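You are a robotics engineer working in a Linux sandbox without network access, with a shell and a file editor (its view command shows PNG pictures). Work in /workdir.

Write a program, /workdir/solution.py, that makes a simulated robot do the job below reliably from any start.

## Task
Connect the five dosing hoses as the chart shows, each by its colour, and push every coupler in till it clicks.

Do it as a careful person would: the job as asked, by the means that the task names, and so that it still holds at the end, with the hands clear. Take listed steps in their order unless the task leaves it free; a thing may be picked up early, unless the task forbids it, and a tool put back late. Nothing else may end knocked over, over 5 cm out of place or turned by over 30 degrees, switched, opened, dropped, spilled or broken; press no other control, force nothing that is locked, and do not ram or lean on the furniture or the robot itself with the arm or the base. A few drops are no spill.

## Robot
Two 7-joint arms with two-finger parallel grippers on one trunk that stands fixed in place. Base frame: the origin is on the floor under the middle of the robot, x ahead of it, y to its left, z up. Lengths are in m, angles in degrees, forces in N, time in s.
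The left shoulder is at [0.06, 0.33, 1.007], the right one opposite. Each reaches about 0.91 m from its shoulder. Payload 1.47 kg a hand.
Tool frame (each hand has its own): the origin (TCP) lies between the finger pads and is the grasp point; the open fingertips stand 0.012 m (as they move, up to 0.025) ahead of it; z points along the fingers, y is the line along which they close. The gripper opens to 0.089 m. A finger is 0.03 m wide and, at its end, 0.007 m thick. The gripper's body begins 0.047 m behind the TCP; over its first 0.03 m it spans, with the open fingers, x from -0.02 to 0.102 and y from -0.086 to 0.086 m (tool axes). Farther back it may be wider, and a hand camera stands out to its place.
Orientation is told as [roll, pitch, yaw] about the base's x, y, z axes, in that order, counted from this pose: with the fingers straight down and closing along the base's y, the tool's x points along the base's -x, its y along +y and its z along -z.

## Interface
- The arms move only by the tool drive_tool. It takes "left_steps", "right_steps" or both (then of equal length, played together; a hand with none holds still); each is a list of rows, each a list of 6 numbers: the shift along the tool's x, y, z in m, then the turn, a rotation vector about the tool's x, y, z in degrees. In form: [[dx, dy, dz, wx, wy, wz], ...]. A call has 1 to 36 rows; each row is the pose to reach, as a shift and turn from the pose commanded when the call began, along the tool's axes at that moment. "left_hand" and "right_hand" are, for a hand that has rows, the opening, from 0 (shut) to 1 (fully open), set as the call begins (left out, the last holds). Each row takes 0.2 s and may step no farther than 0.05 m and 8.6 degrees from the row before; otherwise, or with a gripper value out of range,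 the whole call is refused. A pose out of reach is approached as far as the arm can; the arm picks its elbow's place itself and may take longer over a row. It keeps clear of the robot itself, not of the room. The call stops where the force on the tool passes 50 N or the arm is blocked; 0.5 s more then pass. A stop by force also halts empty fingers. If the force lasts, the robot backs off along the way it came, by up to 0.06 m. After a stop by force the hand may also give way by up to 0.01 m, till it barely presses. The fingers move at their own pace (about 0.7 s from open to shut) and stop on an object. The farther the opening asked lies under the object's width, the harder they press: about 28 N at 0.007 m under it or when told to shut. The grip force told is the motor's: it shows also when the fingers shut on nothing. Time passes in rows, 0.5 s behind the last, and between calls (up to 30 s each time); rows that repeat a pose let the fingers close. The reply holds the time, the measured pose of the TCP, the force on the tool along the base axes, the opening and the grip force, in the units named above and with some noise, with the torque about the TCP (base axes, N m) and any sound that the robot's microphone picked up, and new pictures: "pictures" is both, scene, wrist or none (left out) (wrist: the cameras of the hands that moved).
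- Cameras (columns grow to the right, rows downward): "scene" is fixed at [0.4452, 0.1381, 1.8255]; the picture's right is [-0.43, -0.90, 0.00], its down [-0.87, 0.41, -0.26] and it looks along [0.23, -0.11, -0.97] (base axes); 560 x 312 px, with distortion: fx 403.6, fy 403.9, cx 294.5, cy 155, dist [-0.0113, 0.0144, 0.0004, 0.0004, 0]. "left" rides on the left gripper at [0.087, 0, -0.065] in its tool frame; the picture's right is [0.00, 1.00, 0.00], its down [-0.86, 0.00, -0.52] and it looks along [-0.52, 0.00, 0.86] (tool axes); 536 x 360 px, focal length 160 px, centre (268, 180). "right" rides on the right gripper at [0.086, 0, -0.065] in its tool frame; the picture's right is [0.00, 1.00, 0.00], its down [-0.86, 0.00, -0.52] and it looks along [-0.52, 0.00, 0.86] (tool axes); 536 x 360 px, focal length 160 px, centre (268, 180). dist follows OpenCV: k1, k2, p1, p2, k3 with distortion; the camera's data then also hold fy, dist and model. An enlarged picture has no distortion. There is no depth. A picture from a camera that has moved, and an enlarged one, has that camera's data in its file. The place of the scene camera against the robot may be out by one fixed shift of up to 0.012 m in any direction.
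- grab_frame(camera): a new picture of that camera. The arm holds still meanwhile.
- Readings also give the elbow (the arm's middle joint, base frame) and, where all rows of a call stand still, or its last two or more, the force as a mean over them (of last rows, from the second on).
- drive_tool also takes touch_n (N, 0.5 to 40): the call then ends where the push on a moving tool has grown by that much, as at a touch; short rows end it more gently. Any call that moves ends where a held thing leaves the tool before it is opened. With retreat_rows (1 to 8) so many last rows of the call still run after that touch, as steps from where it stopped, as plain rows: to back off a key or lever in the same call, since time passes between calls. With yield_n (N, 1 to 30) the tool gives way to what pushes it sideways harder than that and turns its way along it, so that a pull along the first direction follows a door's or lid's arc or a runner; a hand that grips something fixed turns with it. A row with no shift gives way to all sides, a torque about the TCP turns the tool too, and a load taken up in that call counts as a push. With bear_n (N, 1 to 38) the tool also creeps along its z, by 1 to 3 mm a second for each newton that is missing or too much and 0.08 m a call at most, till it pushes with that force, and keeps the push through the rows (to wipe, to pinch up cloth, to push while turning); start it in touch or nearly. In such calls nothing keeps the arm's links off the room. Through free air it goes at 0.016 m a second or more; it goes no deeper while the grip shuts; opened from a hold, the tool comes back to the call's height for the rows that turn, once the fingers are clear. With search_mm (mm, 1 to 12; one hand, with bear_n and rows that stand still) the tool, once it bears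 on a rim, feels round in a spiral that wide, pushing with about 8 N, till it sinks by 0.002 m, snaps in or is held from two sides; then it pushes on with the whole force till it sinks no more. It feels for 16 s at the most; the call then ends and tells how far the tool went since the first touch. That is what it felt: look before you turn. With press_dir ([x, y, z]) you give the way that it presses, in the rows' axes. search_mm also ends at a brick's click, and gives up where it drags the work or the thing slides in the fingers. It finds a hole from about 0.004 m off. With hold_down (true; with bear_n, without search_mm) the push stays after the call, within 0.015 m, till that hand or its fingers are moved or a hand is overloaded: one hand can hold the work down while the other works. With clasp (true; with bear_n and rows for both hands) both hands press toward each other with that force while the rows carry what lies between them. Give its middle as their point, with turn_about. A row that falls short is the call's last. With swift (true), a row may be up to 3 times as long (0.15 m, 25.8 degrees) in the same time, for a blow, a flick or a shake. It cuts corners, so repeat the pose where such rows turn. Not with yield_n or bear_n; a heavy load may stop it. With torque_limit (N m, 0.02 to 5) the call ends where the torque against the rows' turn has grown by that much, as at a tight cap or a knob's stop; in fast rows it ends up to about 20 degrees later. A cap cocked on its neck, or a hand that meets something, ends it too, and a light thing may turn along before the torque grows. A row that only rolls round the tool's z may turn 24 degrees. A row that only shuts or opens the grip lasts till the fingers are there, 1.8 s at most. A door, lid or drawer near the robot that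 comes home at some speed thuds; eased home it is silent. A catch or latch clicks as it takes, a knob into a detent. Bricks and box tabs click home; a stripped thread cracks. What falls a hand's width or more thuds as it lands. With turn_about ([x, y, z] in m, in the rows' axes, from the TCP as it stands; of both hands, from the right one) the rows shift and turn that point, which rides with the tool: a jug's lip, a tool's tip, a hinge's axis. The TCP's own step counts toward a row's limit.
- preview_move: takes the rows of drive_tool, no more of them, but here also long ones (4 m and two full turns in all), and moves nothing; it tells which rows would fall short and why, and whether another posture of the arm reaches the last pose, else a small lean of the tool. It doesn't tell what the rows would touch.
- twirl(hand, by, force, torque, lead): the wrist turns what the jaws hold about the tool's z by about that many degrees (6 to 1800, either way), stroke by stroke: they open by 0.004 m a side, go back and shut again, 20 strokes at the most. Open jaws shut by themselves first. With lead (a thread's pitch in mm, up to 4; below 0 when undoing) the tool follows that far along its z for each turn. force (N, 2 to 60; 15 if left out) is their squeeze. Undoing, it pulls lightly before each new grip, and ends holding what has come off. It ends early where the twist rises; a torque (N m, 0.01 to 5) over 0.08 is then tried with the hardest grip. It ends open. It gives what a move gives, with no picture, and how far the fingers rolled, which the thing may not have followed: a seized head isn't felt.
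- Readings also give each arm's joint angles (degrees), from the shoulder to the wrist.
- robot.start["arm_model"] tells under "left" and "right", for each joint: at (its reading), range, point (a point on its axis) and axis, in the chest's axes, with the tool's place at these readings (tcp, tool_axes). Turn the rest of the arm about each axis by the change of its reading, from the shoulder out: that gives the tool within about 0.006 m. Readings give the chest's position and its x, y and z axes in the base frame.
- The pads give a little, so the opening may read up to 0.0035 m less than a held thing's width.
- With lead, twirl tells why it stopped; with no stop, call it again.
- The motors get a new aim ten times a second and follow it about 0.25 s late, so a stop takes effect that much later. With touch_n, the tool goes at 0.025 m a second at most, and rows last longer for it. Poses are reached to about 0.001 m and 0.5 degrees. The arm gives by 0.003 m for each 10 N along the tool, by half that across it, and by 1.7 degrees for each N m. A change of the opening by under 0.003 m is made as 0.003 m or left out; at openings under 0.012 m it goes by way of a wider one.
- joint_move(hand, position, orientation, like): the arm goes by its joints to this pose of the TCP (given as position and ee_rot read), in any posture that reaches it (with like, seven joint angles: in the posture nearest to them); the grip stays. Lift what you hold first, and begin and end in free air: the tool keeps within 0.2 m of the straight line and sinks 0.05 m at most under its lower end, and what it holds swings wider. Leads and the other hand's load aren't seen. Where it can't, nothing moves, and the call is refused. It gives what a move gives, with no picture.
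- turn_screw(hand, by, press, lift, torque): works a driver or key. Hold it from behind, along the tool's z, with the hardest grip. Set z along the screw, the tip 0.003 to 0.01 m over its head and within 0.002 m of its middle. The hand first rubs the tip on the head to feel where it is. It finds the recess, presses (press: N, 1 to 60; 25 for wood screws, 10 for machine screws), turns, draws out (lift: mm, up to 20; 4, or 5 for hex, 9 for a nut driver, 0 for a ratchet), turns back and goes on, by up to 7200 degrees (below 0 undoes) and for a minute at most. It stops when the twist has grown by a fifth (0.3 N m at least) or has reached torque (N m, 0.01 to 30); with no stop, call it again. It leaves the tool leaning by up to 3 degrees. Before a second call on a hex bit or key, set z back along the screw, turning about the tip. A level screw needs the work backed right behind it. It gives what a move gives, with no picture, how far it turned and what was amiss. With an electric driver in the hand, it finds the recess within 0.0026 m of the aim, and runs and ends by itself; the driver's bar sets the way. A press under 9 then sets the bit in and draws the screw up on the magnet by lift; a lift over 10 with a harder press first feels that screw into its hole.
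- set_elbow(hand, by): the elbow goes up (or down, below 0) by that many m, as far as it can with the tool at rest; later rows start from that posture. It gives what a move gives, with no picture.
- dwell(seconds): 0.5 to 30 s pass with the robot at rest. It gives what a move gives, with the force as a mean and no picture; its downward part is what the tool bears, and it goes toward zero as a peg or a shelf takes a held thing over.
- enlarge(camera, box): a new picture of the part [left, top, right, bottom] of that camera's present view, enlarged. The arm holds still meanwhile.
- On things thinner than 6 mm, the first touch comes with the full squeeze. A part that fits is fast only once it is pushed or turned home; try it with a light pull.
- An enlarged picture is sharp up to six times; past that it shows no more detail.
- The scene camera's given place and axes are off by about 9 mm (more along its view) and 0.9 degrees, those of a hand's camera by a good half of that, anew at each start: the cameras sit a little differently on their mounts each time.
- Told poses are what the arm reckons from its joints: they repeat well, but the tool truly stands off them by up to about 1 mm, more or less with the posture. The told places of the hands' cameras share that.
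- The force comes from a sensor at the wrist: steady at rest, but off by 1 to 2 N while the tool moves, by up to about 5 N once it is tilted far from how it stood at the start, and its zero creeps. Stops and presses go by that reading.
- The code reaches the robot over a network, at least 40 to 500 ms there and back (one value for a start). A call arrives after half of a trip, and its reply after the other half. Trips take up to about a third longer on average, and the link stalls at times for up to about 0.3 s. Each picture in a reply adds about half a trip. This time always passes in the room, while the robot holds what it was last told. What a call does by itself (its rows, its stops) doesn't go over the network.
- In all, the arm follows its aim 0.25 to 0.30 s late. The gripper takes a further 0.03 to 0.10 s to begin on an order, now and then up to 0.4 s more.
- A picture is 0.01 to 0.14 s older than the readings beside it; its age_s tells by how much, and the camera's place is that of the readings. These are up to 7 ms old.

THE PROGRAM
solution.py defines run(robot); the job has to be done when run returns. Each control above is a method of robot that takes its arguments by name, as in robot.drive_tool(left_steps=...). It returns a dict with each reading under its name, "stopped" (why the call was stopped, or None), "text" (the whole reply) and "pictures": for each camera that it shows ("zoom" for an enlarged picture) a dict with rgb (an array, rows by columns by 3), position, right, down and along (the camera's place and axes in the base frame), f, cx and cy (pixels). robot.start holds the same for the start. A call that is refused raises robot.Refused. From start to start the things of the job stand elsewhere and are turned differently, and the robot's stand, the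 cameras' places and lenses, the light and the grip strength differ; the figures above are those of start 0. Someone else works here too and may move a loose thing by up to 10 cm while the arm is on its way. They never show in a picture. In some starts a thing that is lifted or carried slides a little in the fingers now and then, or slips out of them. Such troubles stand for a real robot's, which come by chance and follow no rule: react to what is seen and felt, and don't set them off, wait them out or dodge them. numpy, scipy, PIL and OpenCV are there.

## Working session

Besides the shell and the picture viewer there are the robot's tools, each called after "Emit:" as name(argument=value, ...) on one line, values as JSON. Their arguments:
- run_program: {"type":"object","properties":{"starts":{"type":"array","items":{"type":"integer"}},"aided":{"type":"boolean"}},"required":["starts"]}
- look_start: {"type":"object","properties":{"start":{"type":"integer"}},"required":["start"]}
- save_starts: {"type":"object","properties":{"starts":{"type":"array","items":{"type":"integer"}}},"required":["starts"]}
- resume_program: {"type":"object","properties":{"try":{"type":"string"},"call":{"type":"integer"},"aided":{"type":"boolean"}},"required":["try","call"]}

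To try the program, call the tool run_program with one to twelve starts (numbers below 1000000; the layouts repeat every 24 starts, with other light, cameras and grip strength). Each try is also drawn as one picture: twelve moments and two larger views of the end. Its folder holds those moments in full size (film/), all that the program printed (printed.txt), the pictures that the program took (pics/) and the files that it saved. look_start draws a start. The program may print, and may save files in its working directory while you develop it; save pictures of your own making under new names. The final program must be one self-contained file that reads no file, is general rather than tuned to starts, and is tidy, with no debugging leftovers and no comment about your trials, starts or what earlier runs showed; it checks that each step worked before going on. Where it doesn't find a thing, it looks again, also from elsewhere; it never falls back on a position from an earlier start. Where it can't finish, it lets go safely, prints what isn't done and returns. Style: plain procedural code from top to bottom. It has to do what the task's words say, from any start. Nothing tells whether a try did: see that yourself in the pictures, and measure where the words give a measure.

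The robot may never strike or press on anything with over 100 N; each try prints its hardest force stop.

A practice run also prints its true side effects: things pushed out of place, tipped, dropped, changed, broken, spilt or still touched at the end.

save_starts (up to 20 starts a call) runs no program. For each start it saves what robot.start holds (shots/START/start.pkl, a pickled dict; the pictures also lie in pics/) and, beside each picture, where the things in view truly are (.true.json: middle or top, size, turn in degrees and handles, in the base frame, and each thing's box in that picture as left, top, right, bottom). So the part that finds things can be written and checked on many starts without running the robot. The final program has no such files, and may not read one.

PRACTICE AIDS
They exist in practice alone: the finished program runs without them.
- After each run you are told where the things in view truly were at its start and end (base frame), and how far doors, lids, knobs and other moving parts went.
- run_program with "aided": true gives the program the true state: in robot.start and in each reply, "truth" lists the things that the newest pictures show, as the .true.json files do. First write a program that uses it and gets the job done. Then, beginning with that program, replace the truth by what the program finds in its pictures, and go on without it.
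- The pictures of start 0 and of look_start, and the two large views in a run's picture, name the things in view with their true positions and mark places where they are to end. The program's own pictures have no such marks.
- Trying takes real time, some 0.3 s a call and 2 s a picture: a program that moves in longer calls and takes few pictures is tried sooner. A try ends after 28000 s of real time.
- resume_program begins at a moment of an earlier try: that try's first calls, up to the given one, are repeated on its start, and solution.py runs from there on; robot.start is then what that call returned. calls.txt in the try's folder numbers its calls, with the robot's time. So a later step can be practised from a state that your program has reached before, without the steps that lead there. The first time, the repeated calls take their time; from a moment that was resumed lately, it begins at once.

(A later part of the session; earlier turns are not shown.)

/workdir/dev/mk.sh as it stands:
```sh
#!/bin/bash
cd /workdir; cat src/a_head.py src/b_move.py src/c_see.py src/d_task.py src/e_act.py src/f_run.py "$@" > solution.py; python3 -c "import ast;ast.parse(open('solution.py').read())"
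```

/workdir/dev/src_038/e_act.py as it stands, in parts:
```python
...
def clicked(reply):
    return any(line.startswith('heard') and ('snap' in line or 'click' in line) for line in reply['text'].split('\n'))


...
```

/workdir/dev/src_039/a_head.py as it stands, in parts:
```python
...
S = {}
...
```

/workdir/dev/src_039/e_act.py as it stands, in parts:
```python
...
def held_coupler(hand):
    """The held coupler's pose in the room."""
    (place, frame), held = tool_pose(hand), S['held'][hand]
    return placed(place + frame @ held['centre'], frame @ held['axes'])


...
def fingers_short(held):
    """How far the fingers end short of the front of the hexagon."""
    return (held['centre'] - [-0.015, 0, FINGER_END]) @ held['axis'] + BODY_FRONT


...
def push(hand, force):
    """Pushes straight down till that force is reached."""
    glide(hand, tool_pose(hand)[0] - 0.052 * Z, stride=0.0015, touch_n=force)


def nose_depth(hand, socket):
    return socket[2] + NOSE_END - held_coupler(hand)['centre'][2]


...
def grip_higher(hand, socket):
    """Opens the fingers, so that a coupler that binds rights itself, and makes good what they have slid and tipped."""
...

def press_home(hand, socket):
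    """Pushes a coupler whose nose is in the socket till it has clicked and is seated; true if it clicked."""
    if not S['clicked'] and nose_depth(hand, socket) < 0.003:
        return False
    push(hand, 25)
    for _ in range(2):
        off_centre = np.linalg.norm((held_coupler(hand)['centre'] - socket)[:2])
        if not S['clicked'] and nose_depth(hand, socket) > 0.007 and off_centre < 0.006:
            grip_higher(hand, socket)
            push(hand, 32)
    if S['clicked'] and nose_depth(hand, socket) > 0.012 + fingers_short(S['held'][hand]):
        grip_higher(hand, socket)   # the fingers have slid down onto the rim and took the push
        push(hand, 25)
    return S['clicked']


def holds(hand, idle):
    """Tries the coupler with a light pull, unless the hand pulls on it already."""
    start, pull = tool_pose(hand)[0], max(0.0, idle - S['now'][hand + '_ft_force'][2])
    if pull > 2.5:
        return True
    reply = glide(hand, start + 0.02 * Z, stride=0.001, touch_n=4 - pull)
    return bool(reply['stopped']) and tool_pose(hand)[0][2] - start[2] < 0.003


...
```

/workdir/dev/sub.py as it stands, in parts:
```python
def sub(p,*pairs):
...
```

```bash
cd /workdir && for x in "039_start9 8" "039_start9 5" "039_start81 9" "039_start60 4" "039_start3 2" "022_start18 1" "022_start44 9"; do set -- $x; echo "== $x"; awk -v s="  socket $2 " 'index($0,s){buf="";f=1} f{buf=buf $0 "\n"} f&&/=== END|seated/{last=buf;f=0} END{printf "%s",last}' runs/$1/log.txt | grep -v "enlarge\|=== END" | sed 's/stopped in row \([0-9]*\).*commanded *\(pose\)*/row \1/; s/stopped in row \([0-9]*\)[^[]*/row \1 /' | cut -c1-160; done
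```

```text
== 039_start9 8
 133.2   socket 8 [ 0.7295 -0.228   0.7856] [0.  0.3 0.1]
 133.2   held [-0.0082 -0.0003  0.0245] lean 16.4 moved [-0.2  0.1  0.1] short 0.0063 edges 31 match 0.64 err [ 0.3 -0.1 -0.2] tilt 0/0
 133.2 #78 drive r  [0.7048, -0.2298, 0.8372] [ 19  50  -9 120   7 -62   6]  F [-0.2, 0.5, -2.0] gap 0.0185  
 136.6 #79 drive r {'touch_n': 2.5} [0.7093, -0.2297, 0.8248] [ 19  52  -9 118   7 -63   6]  F [-0.5, 1.1, -1.8] gap 0.0185 row 10
 140.1   nose [ 0.9  0.4 -2.6] tilt 0.1
 140.1 #80 drive r {'touch_n': 7} [0.71, -0.2295, 0.8182] [ 19  54  -9 117   6 -64   6]  F [0.6, 1.2, -2.5] gap 0.0185 row 10
 142.8   push 7 False [ 1.8  0.8 -9. ] [0.04, -0.3, -0.07]
 142.8   hole [ 1.8  0.8 -9. ]
 142.8 #81 drive r {'touch_n': 25} [0.7104, -0.2295, 0.8154] [ 18  57  -9 115   7 -67   6]  F [-3.8, 1.3, 0.1] gap 0.0181 row 16
 146.7   push 25 False [  4.    1.3 -10.9] [0.24, -0.39, -0.12]
 146.7 #82 drive r {'right_hand': 0.25} [0.7109, -0.2292, 0.815] [ 19  56  -9 115   7 -67   6]  F [-0.4, 0.3, -1.9] gap 0.0215  
 148.1 #83 drive r  [0.7114, -0.2293, 0.8188] [ 19  54  -9 117   7 -63   6]  F [0.0, 0.4, -1.8] gap 0.0215  
 149.5 #84 drive r {'right_hand': 0.0} [0.7115, -0.2293, 0.8192] [ 19  54  -9 117   7 -63   6]  F [0.0, 0.2, -1.7] gap 0.0181  
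 150.9 #85 drive r {'touch_n': 32} [0.7128, -0.2292, 0.8149] [ 18  57  -9 114   7 -67   6]  F [-2.4, 0.9, -0.5] gap 0.0159 row 20
 155.6   push 32 False [  6.8   1.2 -11.1] [0.02, -0.45, -0.07]
 155.6 #86 drive r {'right_hand': 0.25} [0.7133, -0.2291, 0.8147] [ 18  57  -9 114   7 -67   6]  F [-0.3, 0.4, -1.9] gap 0.0218  
 157.0 #87 drive r  [0.7141, -0.2295, 0.8189] [ 18  54  -9 116   6 -63   6]  F [0.0, 0.4, -2.0] gap 0.0218  
 158.2 #88 drive r {'right_hand': 0.0} [0.7143, -0.2293, 0.8194] [ 18  54  -9 116   6 -63   6]  F [-0.1, 0.4, -1.7] gap 0.0163  
 159.6 #89 drive r {'touch_n': 32} [0.7158, -0.2293, 0.8113] [ 18  58  -8 114   7 -67   6]  F [-1.8, 0.7, -0.4] gap 0.0159 row 22['heard: snap']
 164.9   push 32 True [  9.5   1.3 -14.9] [0.06, -0.29, -0.02]
 164.9 #90 drive r {'touch_n': 4.0} [0.7159, -0.2291, 0.8127] [ 18  57  -8 114   7 -66   6]  F [-1.8, 0.6, -2.4] gap 0.0159 row 7
 167.1   holds -2.0 True
 167.1 #91 drive r {'right_hand': 0.34} [0.716, -0.2289, 0.8115] [ 18  58  -8 114   7 -66   6]  F [0.1, 0.4, -2.3] gap 0.03  
 168.5 #92 drive r  [0.6772, -0.2324, 0.8264] [ 19  52  -8 124   7 -71   6]  F [0.1, 0.3, -2.3] gap 0.03  
== 039_start9 5
 711.3   socket 5 [ 0.7258 -0.0059  0.8106] [0.1 0.3 0.2]
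 711.3   held [-0.0091 -0.0006  0.0244] lean 22.5 moved [-0.2 -0.4  0.5] short 0.0073 edges 20 match 0.61 err [-0.9  0.7  0.6] tilt 1/1
 711.3 #378 drive r  [0.7052, -0.0134, 0.8644] [ 32  47  -1 108  14 -43  -6]  F [-0.1, -0.6, -2.0] gap 0.0159  
 714.5 #379 drive r {'touch_n': 2.5} [0.7079, -0.0122, 0.8533] [ 31  49  -1 106  14 -43  -5]  F [-0.8, -0.2, -1.5] gap 0.0159 row 9
 717.6   nose [-0.3  0.8 -2.1] tilt 0.1
 717.6 #380 drive r {'touch_n': 7} [0.708, -0.0125, 0.8485] [ 31  50  -1 106  13 -44  -5]  F [-0.9, 1.1, -5.4] gap 0.0159 row 8
 719.9   push 7 False [-0.3  0.7 -6.9] [0.21, -0.19, 0.06]
 719.9   hole [-0.3  0.7 -6.9]
 719.9 #381 drive r {'touch_n': 25} [0.7091, -0.0125, 0.8427] [ 31  52  -1 105  13 -47  -4]  F [-0.5, 0.2, -6.0] gap 0.0159 row 20
 724.7   push 25 False [  2.4   1.3 -11.9] [0.18, -0.22, 0.09]
 724.7 #382 drive r {'right_hand': 0.25} [0.7091, -0.0126, 0.8427] [ 31  52  -1 105  13 -47  -4]  F [0.1, -0.6, -2.2] gap 0.0218  
 726.9 #383 drive r  [0.7098, -0.0124, 0.8472] [ 31  50  -1 106  14 -44  -5]  F [0.2, -0.7, -1.9] gap 0.0218  
 728.2 #384 drive r {'right_hand': 0.0} [0.7098, -0.0121, 0.8474] [ 31  50  -1 106  14 -44  -5]  F [0.1, -0.2, -1.8] gap 0.0159  
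 729.6 #385 drive r {'touch_n': 32} [0.7112, -0.0112, 0.8422] [ 31  53  -1 104  13 -48  -4]  F [-0.8, -0.9, -1.6] gap 0.0159 row 23['heard: snap']
 734.9   push 32 True [  5.2   2.6 -12.1] [0.21, -0.38, 0.07]
 734.9 #386 drive r {'touch_n': 4.0} [0.7113, -0.0112, 0.8425] [ 31  53  -1 104  13 -48  -4]  F [-1.5, -1.5, -2.3] gap 0.0159 row 7
 737.1   holds -2.0 True
 737.1 #387 drive r {'right_hand': 0.34} [0.7113, -0.0112, 0.8426] [ 31  53  -1 104  13 -48  -4]  F [0.0, -1.0, -2.1] gap 0.03  
 738.6 #388 drive r  [0.6761, -0.0244, 0.8615] [ 31  46   0 115  13 -51  -4]  F [0.3, -0.5, -1.8] gap 0.03  
 740.2 #389 joint r  [0.5422, -0.3745, 0.8402] [ -6  12   0 156   0 -34   0] dq 0 F [-0.2, -0.2, -1.6] gap 0.03  
 742.9 #390 grab_frame 
 742.9 #392 joint r  [0.5601, -0.2554, 0.8701] [  8   4   1 148   7  -8  -6] dq 6 F [0.3, -0.7, -1.3] gap 0.03  
 746.0 #393 grab_frame 
 746.0   refit moved [-0.7 -0.  -1.6] turned 0.4 edges 38 match 0.79 err [-0.2 -0.4 -0.2] tilt 0/0
 746.0   seated green [ 0.731 -0.315  0.823] -0.6 1.75
== 039_start81 9
  76.2   socket 9 [ 0.7301 -0.3163  0.8104] [-0.1 -0.4  0.1]
  76.2   held [-0.0083  0.0015  0.0265] lean 9.5 moved [1.5 0.5 1. ] short 0.0067 edges 29 match 0.73 err [ 1.4 -1.  -2.2] tilt 12/12
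  76.2 #51 drive r  [0.7001, -0.3155, 0.86] [ -5  51   8 121   2 -73  -4]  F [1.1, -1.0, 2.0] gap 0.0173  
  78.9 #52 drive r {'touch_n': 2.5} [0.7078, -0.3149, 0.8464] [ -5  54   8 118   2 -72  -4]  F [0.7, -1.7, 2.3] gap 0.0173  
  81.6   nose [ 2.3  0.3 -3.7] tilt 0.2
  81.6 #53 drive r {'touch_n': 7} [0.7069, -0.3153, 0.8408] [ -5  54   8 118   1 -72  -4]  F [1.5, -1.6, -1.0] gap 0.0173 row 7
  83.5   push 7 False [ 1.3 -0.  -9.4] [0.01, 0.43, 0.21]
  83.5   hole [ 1.3 -0.  -9.4]
  83.5 #54 drive r {'touch_n': 25} [0.7076, -0.3157, 0.8367] [ -4  57   8 116   1 -76  -4]  F [-2.2, -0.9, 2.3] gap 0.0166 row 17
  87.5   push 25 False [  3.6  -0.7 -12.4] [-0.03, 0.39, 0.16]
  87.5 #55 drive r {'right_hand': 0.25} [0.7075, -0.3157, 0.8368] [ -4  57   8 116   1 -76  -4]  F [0.9, -1.2, 2.4] gap 0.0223  
  89.2 #56 drive r  [0.7085, -0.3161, 0.84] [ -5  55   8 118   1 -72  -4]  F [1.1, -1.0, 2.4] gap 0.0223  
  90.3 #57 drive r {'right_hand': 0.0} [0.7086, -0.316, 0.8403] [ -5  55   8 118   1 -72  -4]  F [1.2, -0.7, 3.1] gap 0.0169  
  91.5 #58 drive r {'touch_n': 32} [0.7088, -0.3161, 0.8343] [ -4  58   8 115   1 -76  -4]  F [-1.5, -0.1, 4.9] gap 0.0166 row 20['heard: snap']
  96.2   push 32 True [  5.1  -1.2 -14.6] [-0.05, 0.33, 0.16]
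  96.2 #59 drive r {'touch_n': 4.0} [0.7091, -0.3161, 0.8356] [ -4  57   8 116   1 -75  -4]  F [-0.3, -0.2, 2.2] gap 0.0166 row 8
  98.3   holds 2.0 True
  98.3 #60 drive r {'right_hand': 0.34} [0.7094, -0.3162, 0.8351] [ -4  58   8 115   1 -76  -4]  F [1.0, -0.8, 2.4] gap 0.0299  
  99.5 #61 drive r  [0.6696, -0.3157, 0.8456] [ -4  54   8 125   1 -81  -4]  F [1.0, -1.3, 2.2] gap 0.0299  
== 039_start60 4
 306.2   socket 4 [0.7254 0.0659 0.8103] [-1.   0.1 -0.6]
 306.2   held [-0.009  -0.      0.0172] lean 16.2 moved [-1.   0.  -0.3] short 0.0050 edges 28 match 0.74 err [-0.3 -0.3 -0.7] tilt 1/1
 306.2 #208 drive l  [0.7087, 0.0702, 0.8595] [ 32  51  -7 111  13 -54   2]  F [-0.6, -1.4, -0.7] gap 0.0175  
 308.6 #209 drive l {'touch_n': 2.5} [0.7129, 0.0698, 0.8481] [ 32  53  -7 109  12 -55   2]  F [-0.3, -1.3, -0.7] gap 0.0175  
 311.1   nose [ 1.1  0.1 -2.5] tilt 0.3
 311.1 #210 drive l {'touch_n': 7} [0.7125, 0.0694, 0.8428] [ 32  54  -7 108  13 -55   2]  F [0.4, -1.2, -3.7] gap 0.0175 row 7p 
 313.0   push 7 False [ 0.7 -0.2 -7.9] [0.04, -0.06, 0.14]
 313.0   hole [ 0.7 -0.2 -7.9]
 313.0 #211 drive l {'touch_n': 25} [0.7138, 0.0692, 0.8389] [ 32  56  -7 107  13 -58   2]  F [-0.9, -0.8, -1.5] gap 0.016 row 19
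 317.7   push 25 False [  3.5  -0.8 -11.2] [0.02, -0.06, 0.15]
 317.7 #212 drive l {'left_hand': 0.25} [0.7141, 0.0691, 0.8388] [ 32  56  -7 107  13 -58   2]  F [-0.4, -1.0, -0.4] gap 0.022  
 318.9 #213 drive l  [0.7146, 0.0691, 0.8422] [ 32  54  -7 108  13 -55   2]  F [-0.4, -1.4, -0.4] gap 0.022  
 319.9 #214 drive l {'left_hand': 0.0} [0.7146, 0.0691, 0.8423] [ 32  54  -7 108  13 -55   2]  F [-0.4, -1.3, -0.3] gap 0.016  
 321.1 #215 drive l {'touch_n': 32} [0.7154, 0.0687, 0.8353] [ 32  57  -7 106  13 -58   2]  F [-0.5, -1.0, 0.0] gap 0.016 row 22['heard: snap']
 326.1   push 32 True [  5.3  -1.3 -14.7] [0.0, -0.15, 0.14]
 326.1 #216 drive l {'touch_n': 4.0} [0.7156, 0.0687, 0.8358] [ 32  57  -7 106  13 -58   2]  F [-1.5, -0.7, -0.3] gap 0.016 row 7p 
 328.1   holds -0.7 True
 328.1 #217 drive l {'left_hand': 0.34} [0.7163, 0.0684, 0.8362] [ 32  57  -7 106  13 -58   2]  F [-0.6, -1.2, -0.1] gap 0.0296  
 329.7 #218 drive l  [0.679, 0.0783, 0.8508] [ 32  51  -6 116  14 -62   2]  F [-0.5, -0.9, -0.5] gap 0.0296  
== 039_start3 2
 488.5   socket 2 [0.7266 0.2264 0.8101] [ 0.2  1.1 -0.3]
 488.5   held [-0.0086  0.0001  0.0164] lean 16.4 moved [ 0.9  0.2 -1. ] short 0.0044 edges 30 match 0.68 err [-0.4  0.1  0.9] tilt 0/1
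 488.5 #276 drive l  [0.7095, 0.2271, 0.8602] [ 14  46  -2 121   7 -61   0]  F [1.1, 1.4, -1.1] gap 0.0172  
 491.9 #277 drive l {'touch_n': 2.5} [0.7135, 0.2277, 0.8499] [ 14  48  -2 119   8 -60   0]  F [0.3, 1.1, -1.0] gap 0.0172 row 10
 494.7   nose [ 0.1  0.3 -0.1] tilt 0.3
 494.7 #278 drive l {'touch_n': 7} [0.7132, 0.2269, 0.8439] [ 14  49  -2 119   8 -61   0]  F [1.9, 0.8, -3.8] gap 0.0172 row 7p 
 496.9   push 7 False [-0.2 -0.6 -6.1] [-0.09, 0.05, -0.22]
 496.9   hole [-0.2 -0.6 -6.1]
 496.9 #279 drive l {'touch_n': 25} [0.7143, 0.2269, 0.8404] [ 14  52  -2 117   7 -64   0]  F [-0.9, 0.8, -0.5] gap 0.016 row 18
 501.3   push 25 False [ 2.3 -1.  -9.1] [-0.11, -0.04, -0.24]
 501.3 #280 drive l {'left_hand': 0.25} [0.7147, 0.2268, 0.8398] [ 14  52  -2 117   7 -64   0]  F [0.9, 1.6, -1.1] gap 0.0216  
 502.7 #281 drive l  [0.7146, 0.2268, 0.8433] [ 14  49  -2 118   7 -61   0]  F [0.9, 1.4, -0.9] gap 0.0216  
 503.9 #282 drive l {'left_hand': 0.0} [0.7147, 0.2268, 0.8437] [ 14  49  -2 118   7 -61   0]  F [0.9, 1.2, -0.5] gap 0.016  
 505.6 #283 drive l {'touch_n': 32} [0.7151, 0.2271, 0.8381] [ 14  52  -2 117   7 -64   0]  F [-0.9, 1.0, 1.6] gap 0.016 row 20['heard: snap']
 510.4   push 32 True [  3.   -0.9 -11.4] [-0.1, 0.0, -0.27]
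 510.4 #284 drive l {'touch_n': 4.0} [0.7152, 0.2271, 0.8394] [ 14  51  -2 117   7 -63   0]  F [-0.8, 1.4, -0.9] gap 0.016 row 8p 
 512.7   holds -1.1 True
 512.7 #285 drive l {'left_hand': 0.34} [0.7152, 0.227, 0.8382] [ 14  52  -2 117   7 -63   0]  F [1.3, 1.5, -0.9] gap 0.0296  
 514.1 #286 drive l  [0.677, 0.2306, 0.8535] [ 14  46  -2 127   8 -68   0]  F [1.2, 1.5, -0.7] gap 0.0296  
== 022_start18 1
 500.9   socket 1 [0.7018 0.2867 0.8965] [-0.4 -0.2 -0.5]
 500.9   held [-0.0107  0.0001  0.0235] lean 2.6 moved [-0.5  0.1 -0.4] short 0.0086 edges 32 match 0.82 err [ 0.7 -0.3 -1. ] tilt 12/12
 500.9 #267 drive l  [0.6728, 0.2892, 0.9441] [ -2  39   6 131  -2 -76  -2]  F [0.5, -0.4, 0.2] gap 0.0173  
 505.0 #268 drive l {'touch_n': 2.5} [0.6805, 0.289, 0.9326] [ -2  42   6 128  -3 -77  -3]  F [-0.5, 0.3, 0.5] gap 0.0173  
 507.9   nose [ 1.7  0.1 -2.5] tilt 0.2
 507.9 #269 drive l {'touch_n': 7} [0.6808, 0.2892, 0.9272] [ -2  43   6 128  -3 -77  -3]  F [1.8, 0.1, -2.8] gap 0.0168 row 6p 
 510.1   push 7 False [ 1.8  0.2 -8. ] [0.04, 0.03, 0.01]
 510.1   hole [ 1.8  0.2 -8. ]
 510.1 #270 drive l {'touch_n': 25} [0.6816, 0.2892, 0.922] [ -2  46   6 125  -3 -82  -3]  F [-2.5, 1.3, -0.8] gap 0.0163 row 19
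 514.9   push 25 False [  4.7   0.4 -11.9] [0.07, -0.07, -0.07]
 514.9 #271 drive l {'left_hand': 0.25} [0.6824, 0.2892, 0.922] [ -2  47   6 125  -3 -81  -3]  F [0.3, 0.4, 0.5] gap 0.0221  
 516.4 #272 drive l  [0.6825, 0.2893, 0.9244] [ -2  46   6 125  -3 -81  -3]  F [0.0, 0.2, 0.4] gap 0.0221  
 517.8 #273 drive l {'left_hand': 0.0} [0.6825, 0.2892, 0.9244] [ -2  46   6 125  -3 -81  -3]  F [0.3, 0.0, 0.6] gap 0.0163  
 519.5 #274 drive l {'touch_n': 32} [0.6839, 0.2888, 0.9111] [ -2  52   5 121  -4 -86  -3]  F [-3.0, 0.4, 2.7] gap 0.0161 row 26['heard: snap']
 525.6   push 32 True [  9.1  -0.1 -21.3] [0.06, -0.03, -0.04]
 525.6 #275 drive l {'touch_n': 4.0} [0.6841, 0.2888, 0.9139] [ -2  51   6 122  -3 -85  -3]  F [-0.9, 0.3, 0.1] gap 0.0161 row 8p 
 528.1   holds 0.2 True
 528.1 #276 drive l {'left_hand': 0.34} [0.6843, 0.2887, 0.9117] [ -2  51   6 121  -4 -85  -3]  F [0.5, 0.6, 0.2] gap 0.03  
 529.7 #277 drive l  [0.6447, 0.2922, 0.9144] [ -2  48   5 130  -4 -91  -3]  F [0.4, 0.2, 0.2] gap 0.03  
== 022_start44 9
  70.8   socket 9 [ 0.7301 -0.4668  0.8111] [-0.5 -0.7  0.1]
  70.8   held [-0.0078  0.0012  0.0242] lean 16.3 moved [1.7 0.3 0.3] short 0.0059 edges 25 match 0.73 err [ 0.9 -2.3 -0.1] tilt 12/11
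  70.8 #48 drive r  [0.7055, -0.4627, 0.8615] [-21  46  10 121  -2 -60  -6]  F [0.0, 0.5, -1.4] gap 0.0185  
  73.5 #49 drive r {'touch_n': 2.5} [0.7106, -0.4618, 0.8503] [-21  49  10 119  -2 -61  -6]  F [0.3, 0.1, -1.0] gap 0.0185 row 9
  76.3   nose [ 1.2  0.3 -2. ] tilt 0.2
  76.3 #50 drive r {'touch_n': 7} [0.7099, -0.4629, 0.8444] [-21  50  10 118  -2 -61  -6]  F [-0.7, -1.0, -4.5] gap 0.0185 row 7
  78.4   push 7 False [ 0.5 -0.9 -7.9] [-0.09, -0.04, -0.04]
  78.4   hole [ 0.5 -0.9 -7.9]
  78.4 #51 drive r {'touch_n': 25} [0.7118, -0.4636, 0.8408] [-21  53  10 116  -3 -65  -6]  F [-2.9, 0.4, -1.8] gap 0.0185 row 19
  82.8   push 25 False [  4.4  -1.6 -10.5] [-0.1, -0.24, -0.1]
  82.8 #52 drive r {'right_hand': 0.25} [0.7116, -0.4634, 0.8409] [-21  53  10 116  -3 -65  -6]  F [0.2, 0.7, -0.9] gap 0.0218  
  84.9 #53 drive r  [0.7123, -0.4641, 0.8427] [-21  52  10 117  -3 -64  -6]  F [0.1, 0.9, -1.3] gap 0.0218  
  86.0 #54 drive r {'right_hand': 0.0} [0.7124, -0.464, 0.8432] [-21  52  10 117  -3 -64  -6]  F [0.0, 0.5, -0.8] gap 0.0185  
  87.3 #55 drive r {'touch_n': 32} [0.7144, -0.4643, 0.8341] [-20  56   9 114  -4 -68  -6]  F [-1.8, 2.1, 0.1] gap 0.0181 row 24['heard: snap']
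  92.8   push 32 True [  8.7  -3.  -16.1] [-0.09, -0.16, -0.07]
  92.8 #56 drive r {'touch_n': 4.0} [0.7144, -0.4639, 0.8352] [-20  56   9 114  -3 -68  -6]  F [-1.5, 1.3, -0.9] gap 0.0181 row 7
  94.9   holds -1.4 True
  94.9 #57 drive r {'right_hand': 0.34} [0.715, -0.4645, 0.8348] [-20  56   9 114  -4 -68  -6]  F [-0.1, 0.5, -1.1] gap 0.0296  
  96.2 #58 drive r  [0.6759, -0.4576, 0.8477] [-21  51   9 124  -4 -72  -6]  F [0.1, 0.5, -1.1] gap 0.0296  
```

```bash
cd /workdir && cat > /tmp/ed.py <<'E'
import sys; sys.path.insert(0,'dev')
from sub import sub
sub('src/e_act.py',
(("def press_home(hand, socket):","def holds(hand, idle):"),'''def press_home(hand, socket):
    """Pushes a coupler whose nose is in the socket till it has clicked and is seated; true if it clicked.

    One that binds, or on which the fingers slide down to the rim, is pushed once more after its click."""
    if not S['clicked'] and nose_depth(hand, socket) < 0.003:
        return False
    push(hand, 25)
    if S['clicked'] and nose_depth(hand, socket) < 0.012 + fingers_short(S['held'][hand]):
        return True
    for _ in range(2):
        off_centre = np.linalg.norm((held_coupler(hand)['centre'] - socket)[:2])
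        if not S['clicked'] and nose_depth(hand, socket) > 0.007 and off_centre < 0.006:
            grip_higher(hand, socket)
            push(hand, 32)
    if S['clicked']:
        grip_higher(hand, socket)
        push(hand, 25)
    return S['clicked']


'''))
E
python3 /tmp/ed.py && awk 'length>120' src/*.py; dev/mk.sh dev/hook.py
```

```text
(no output)
```

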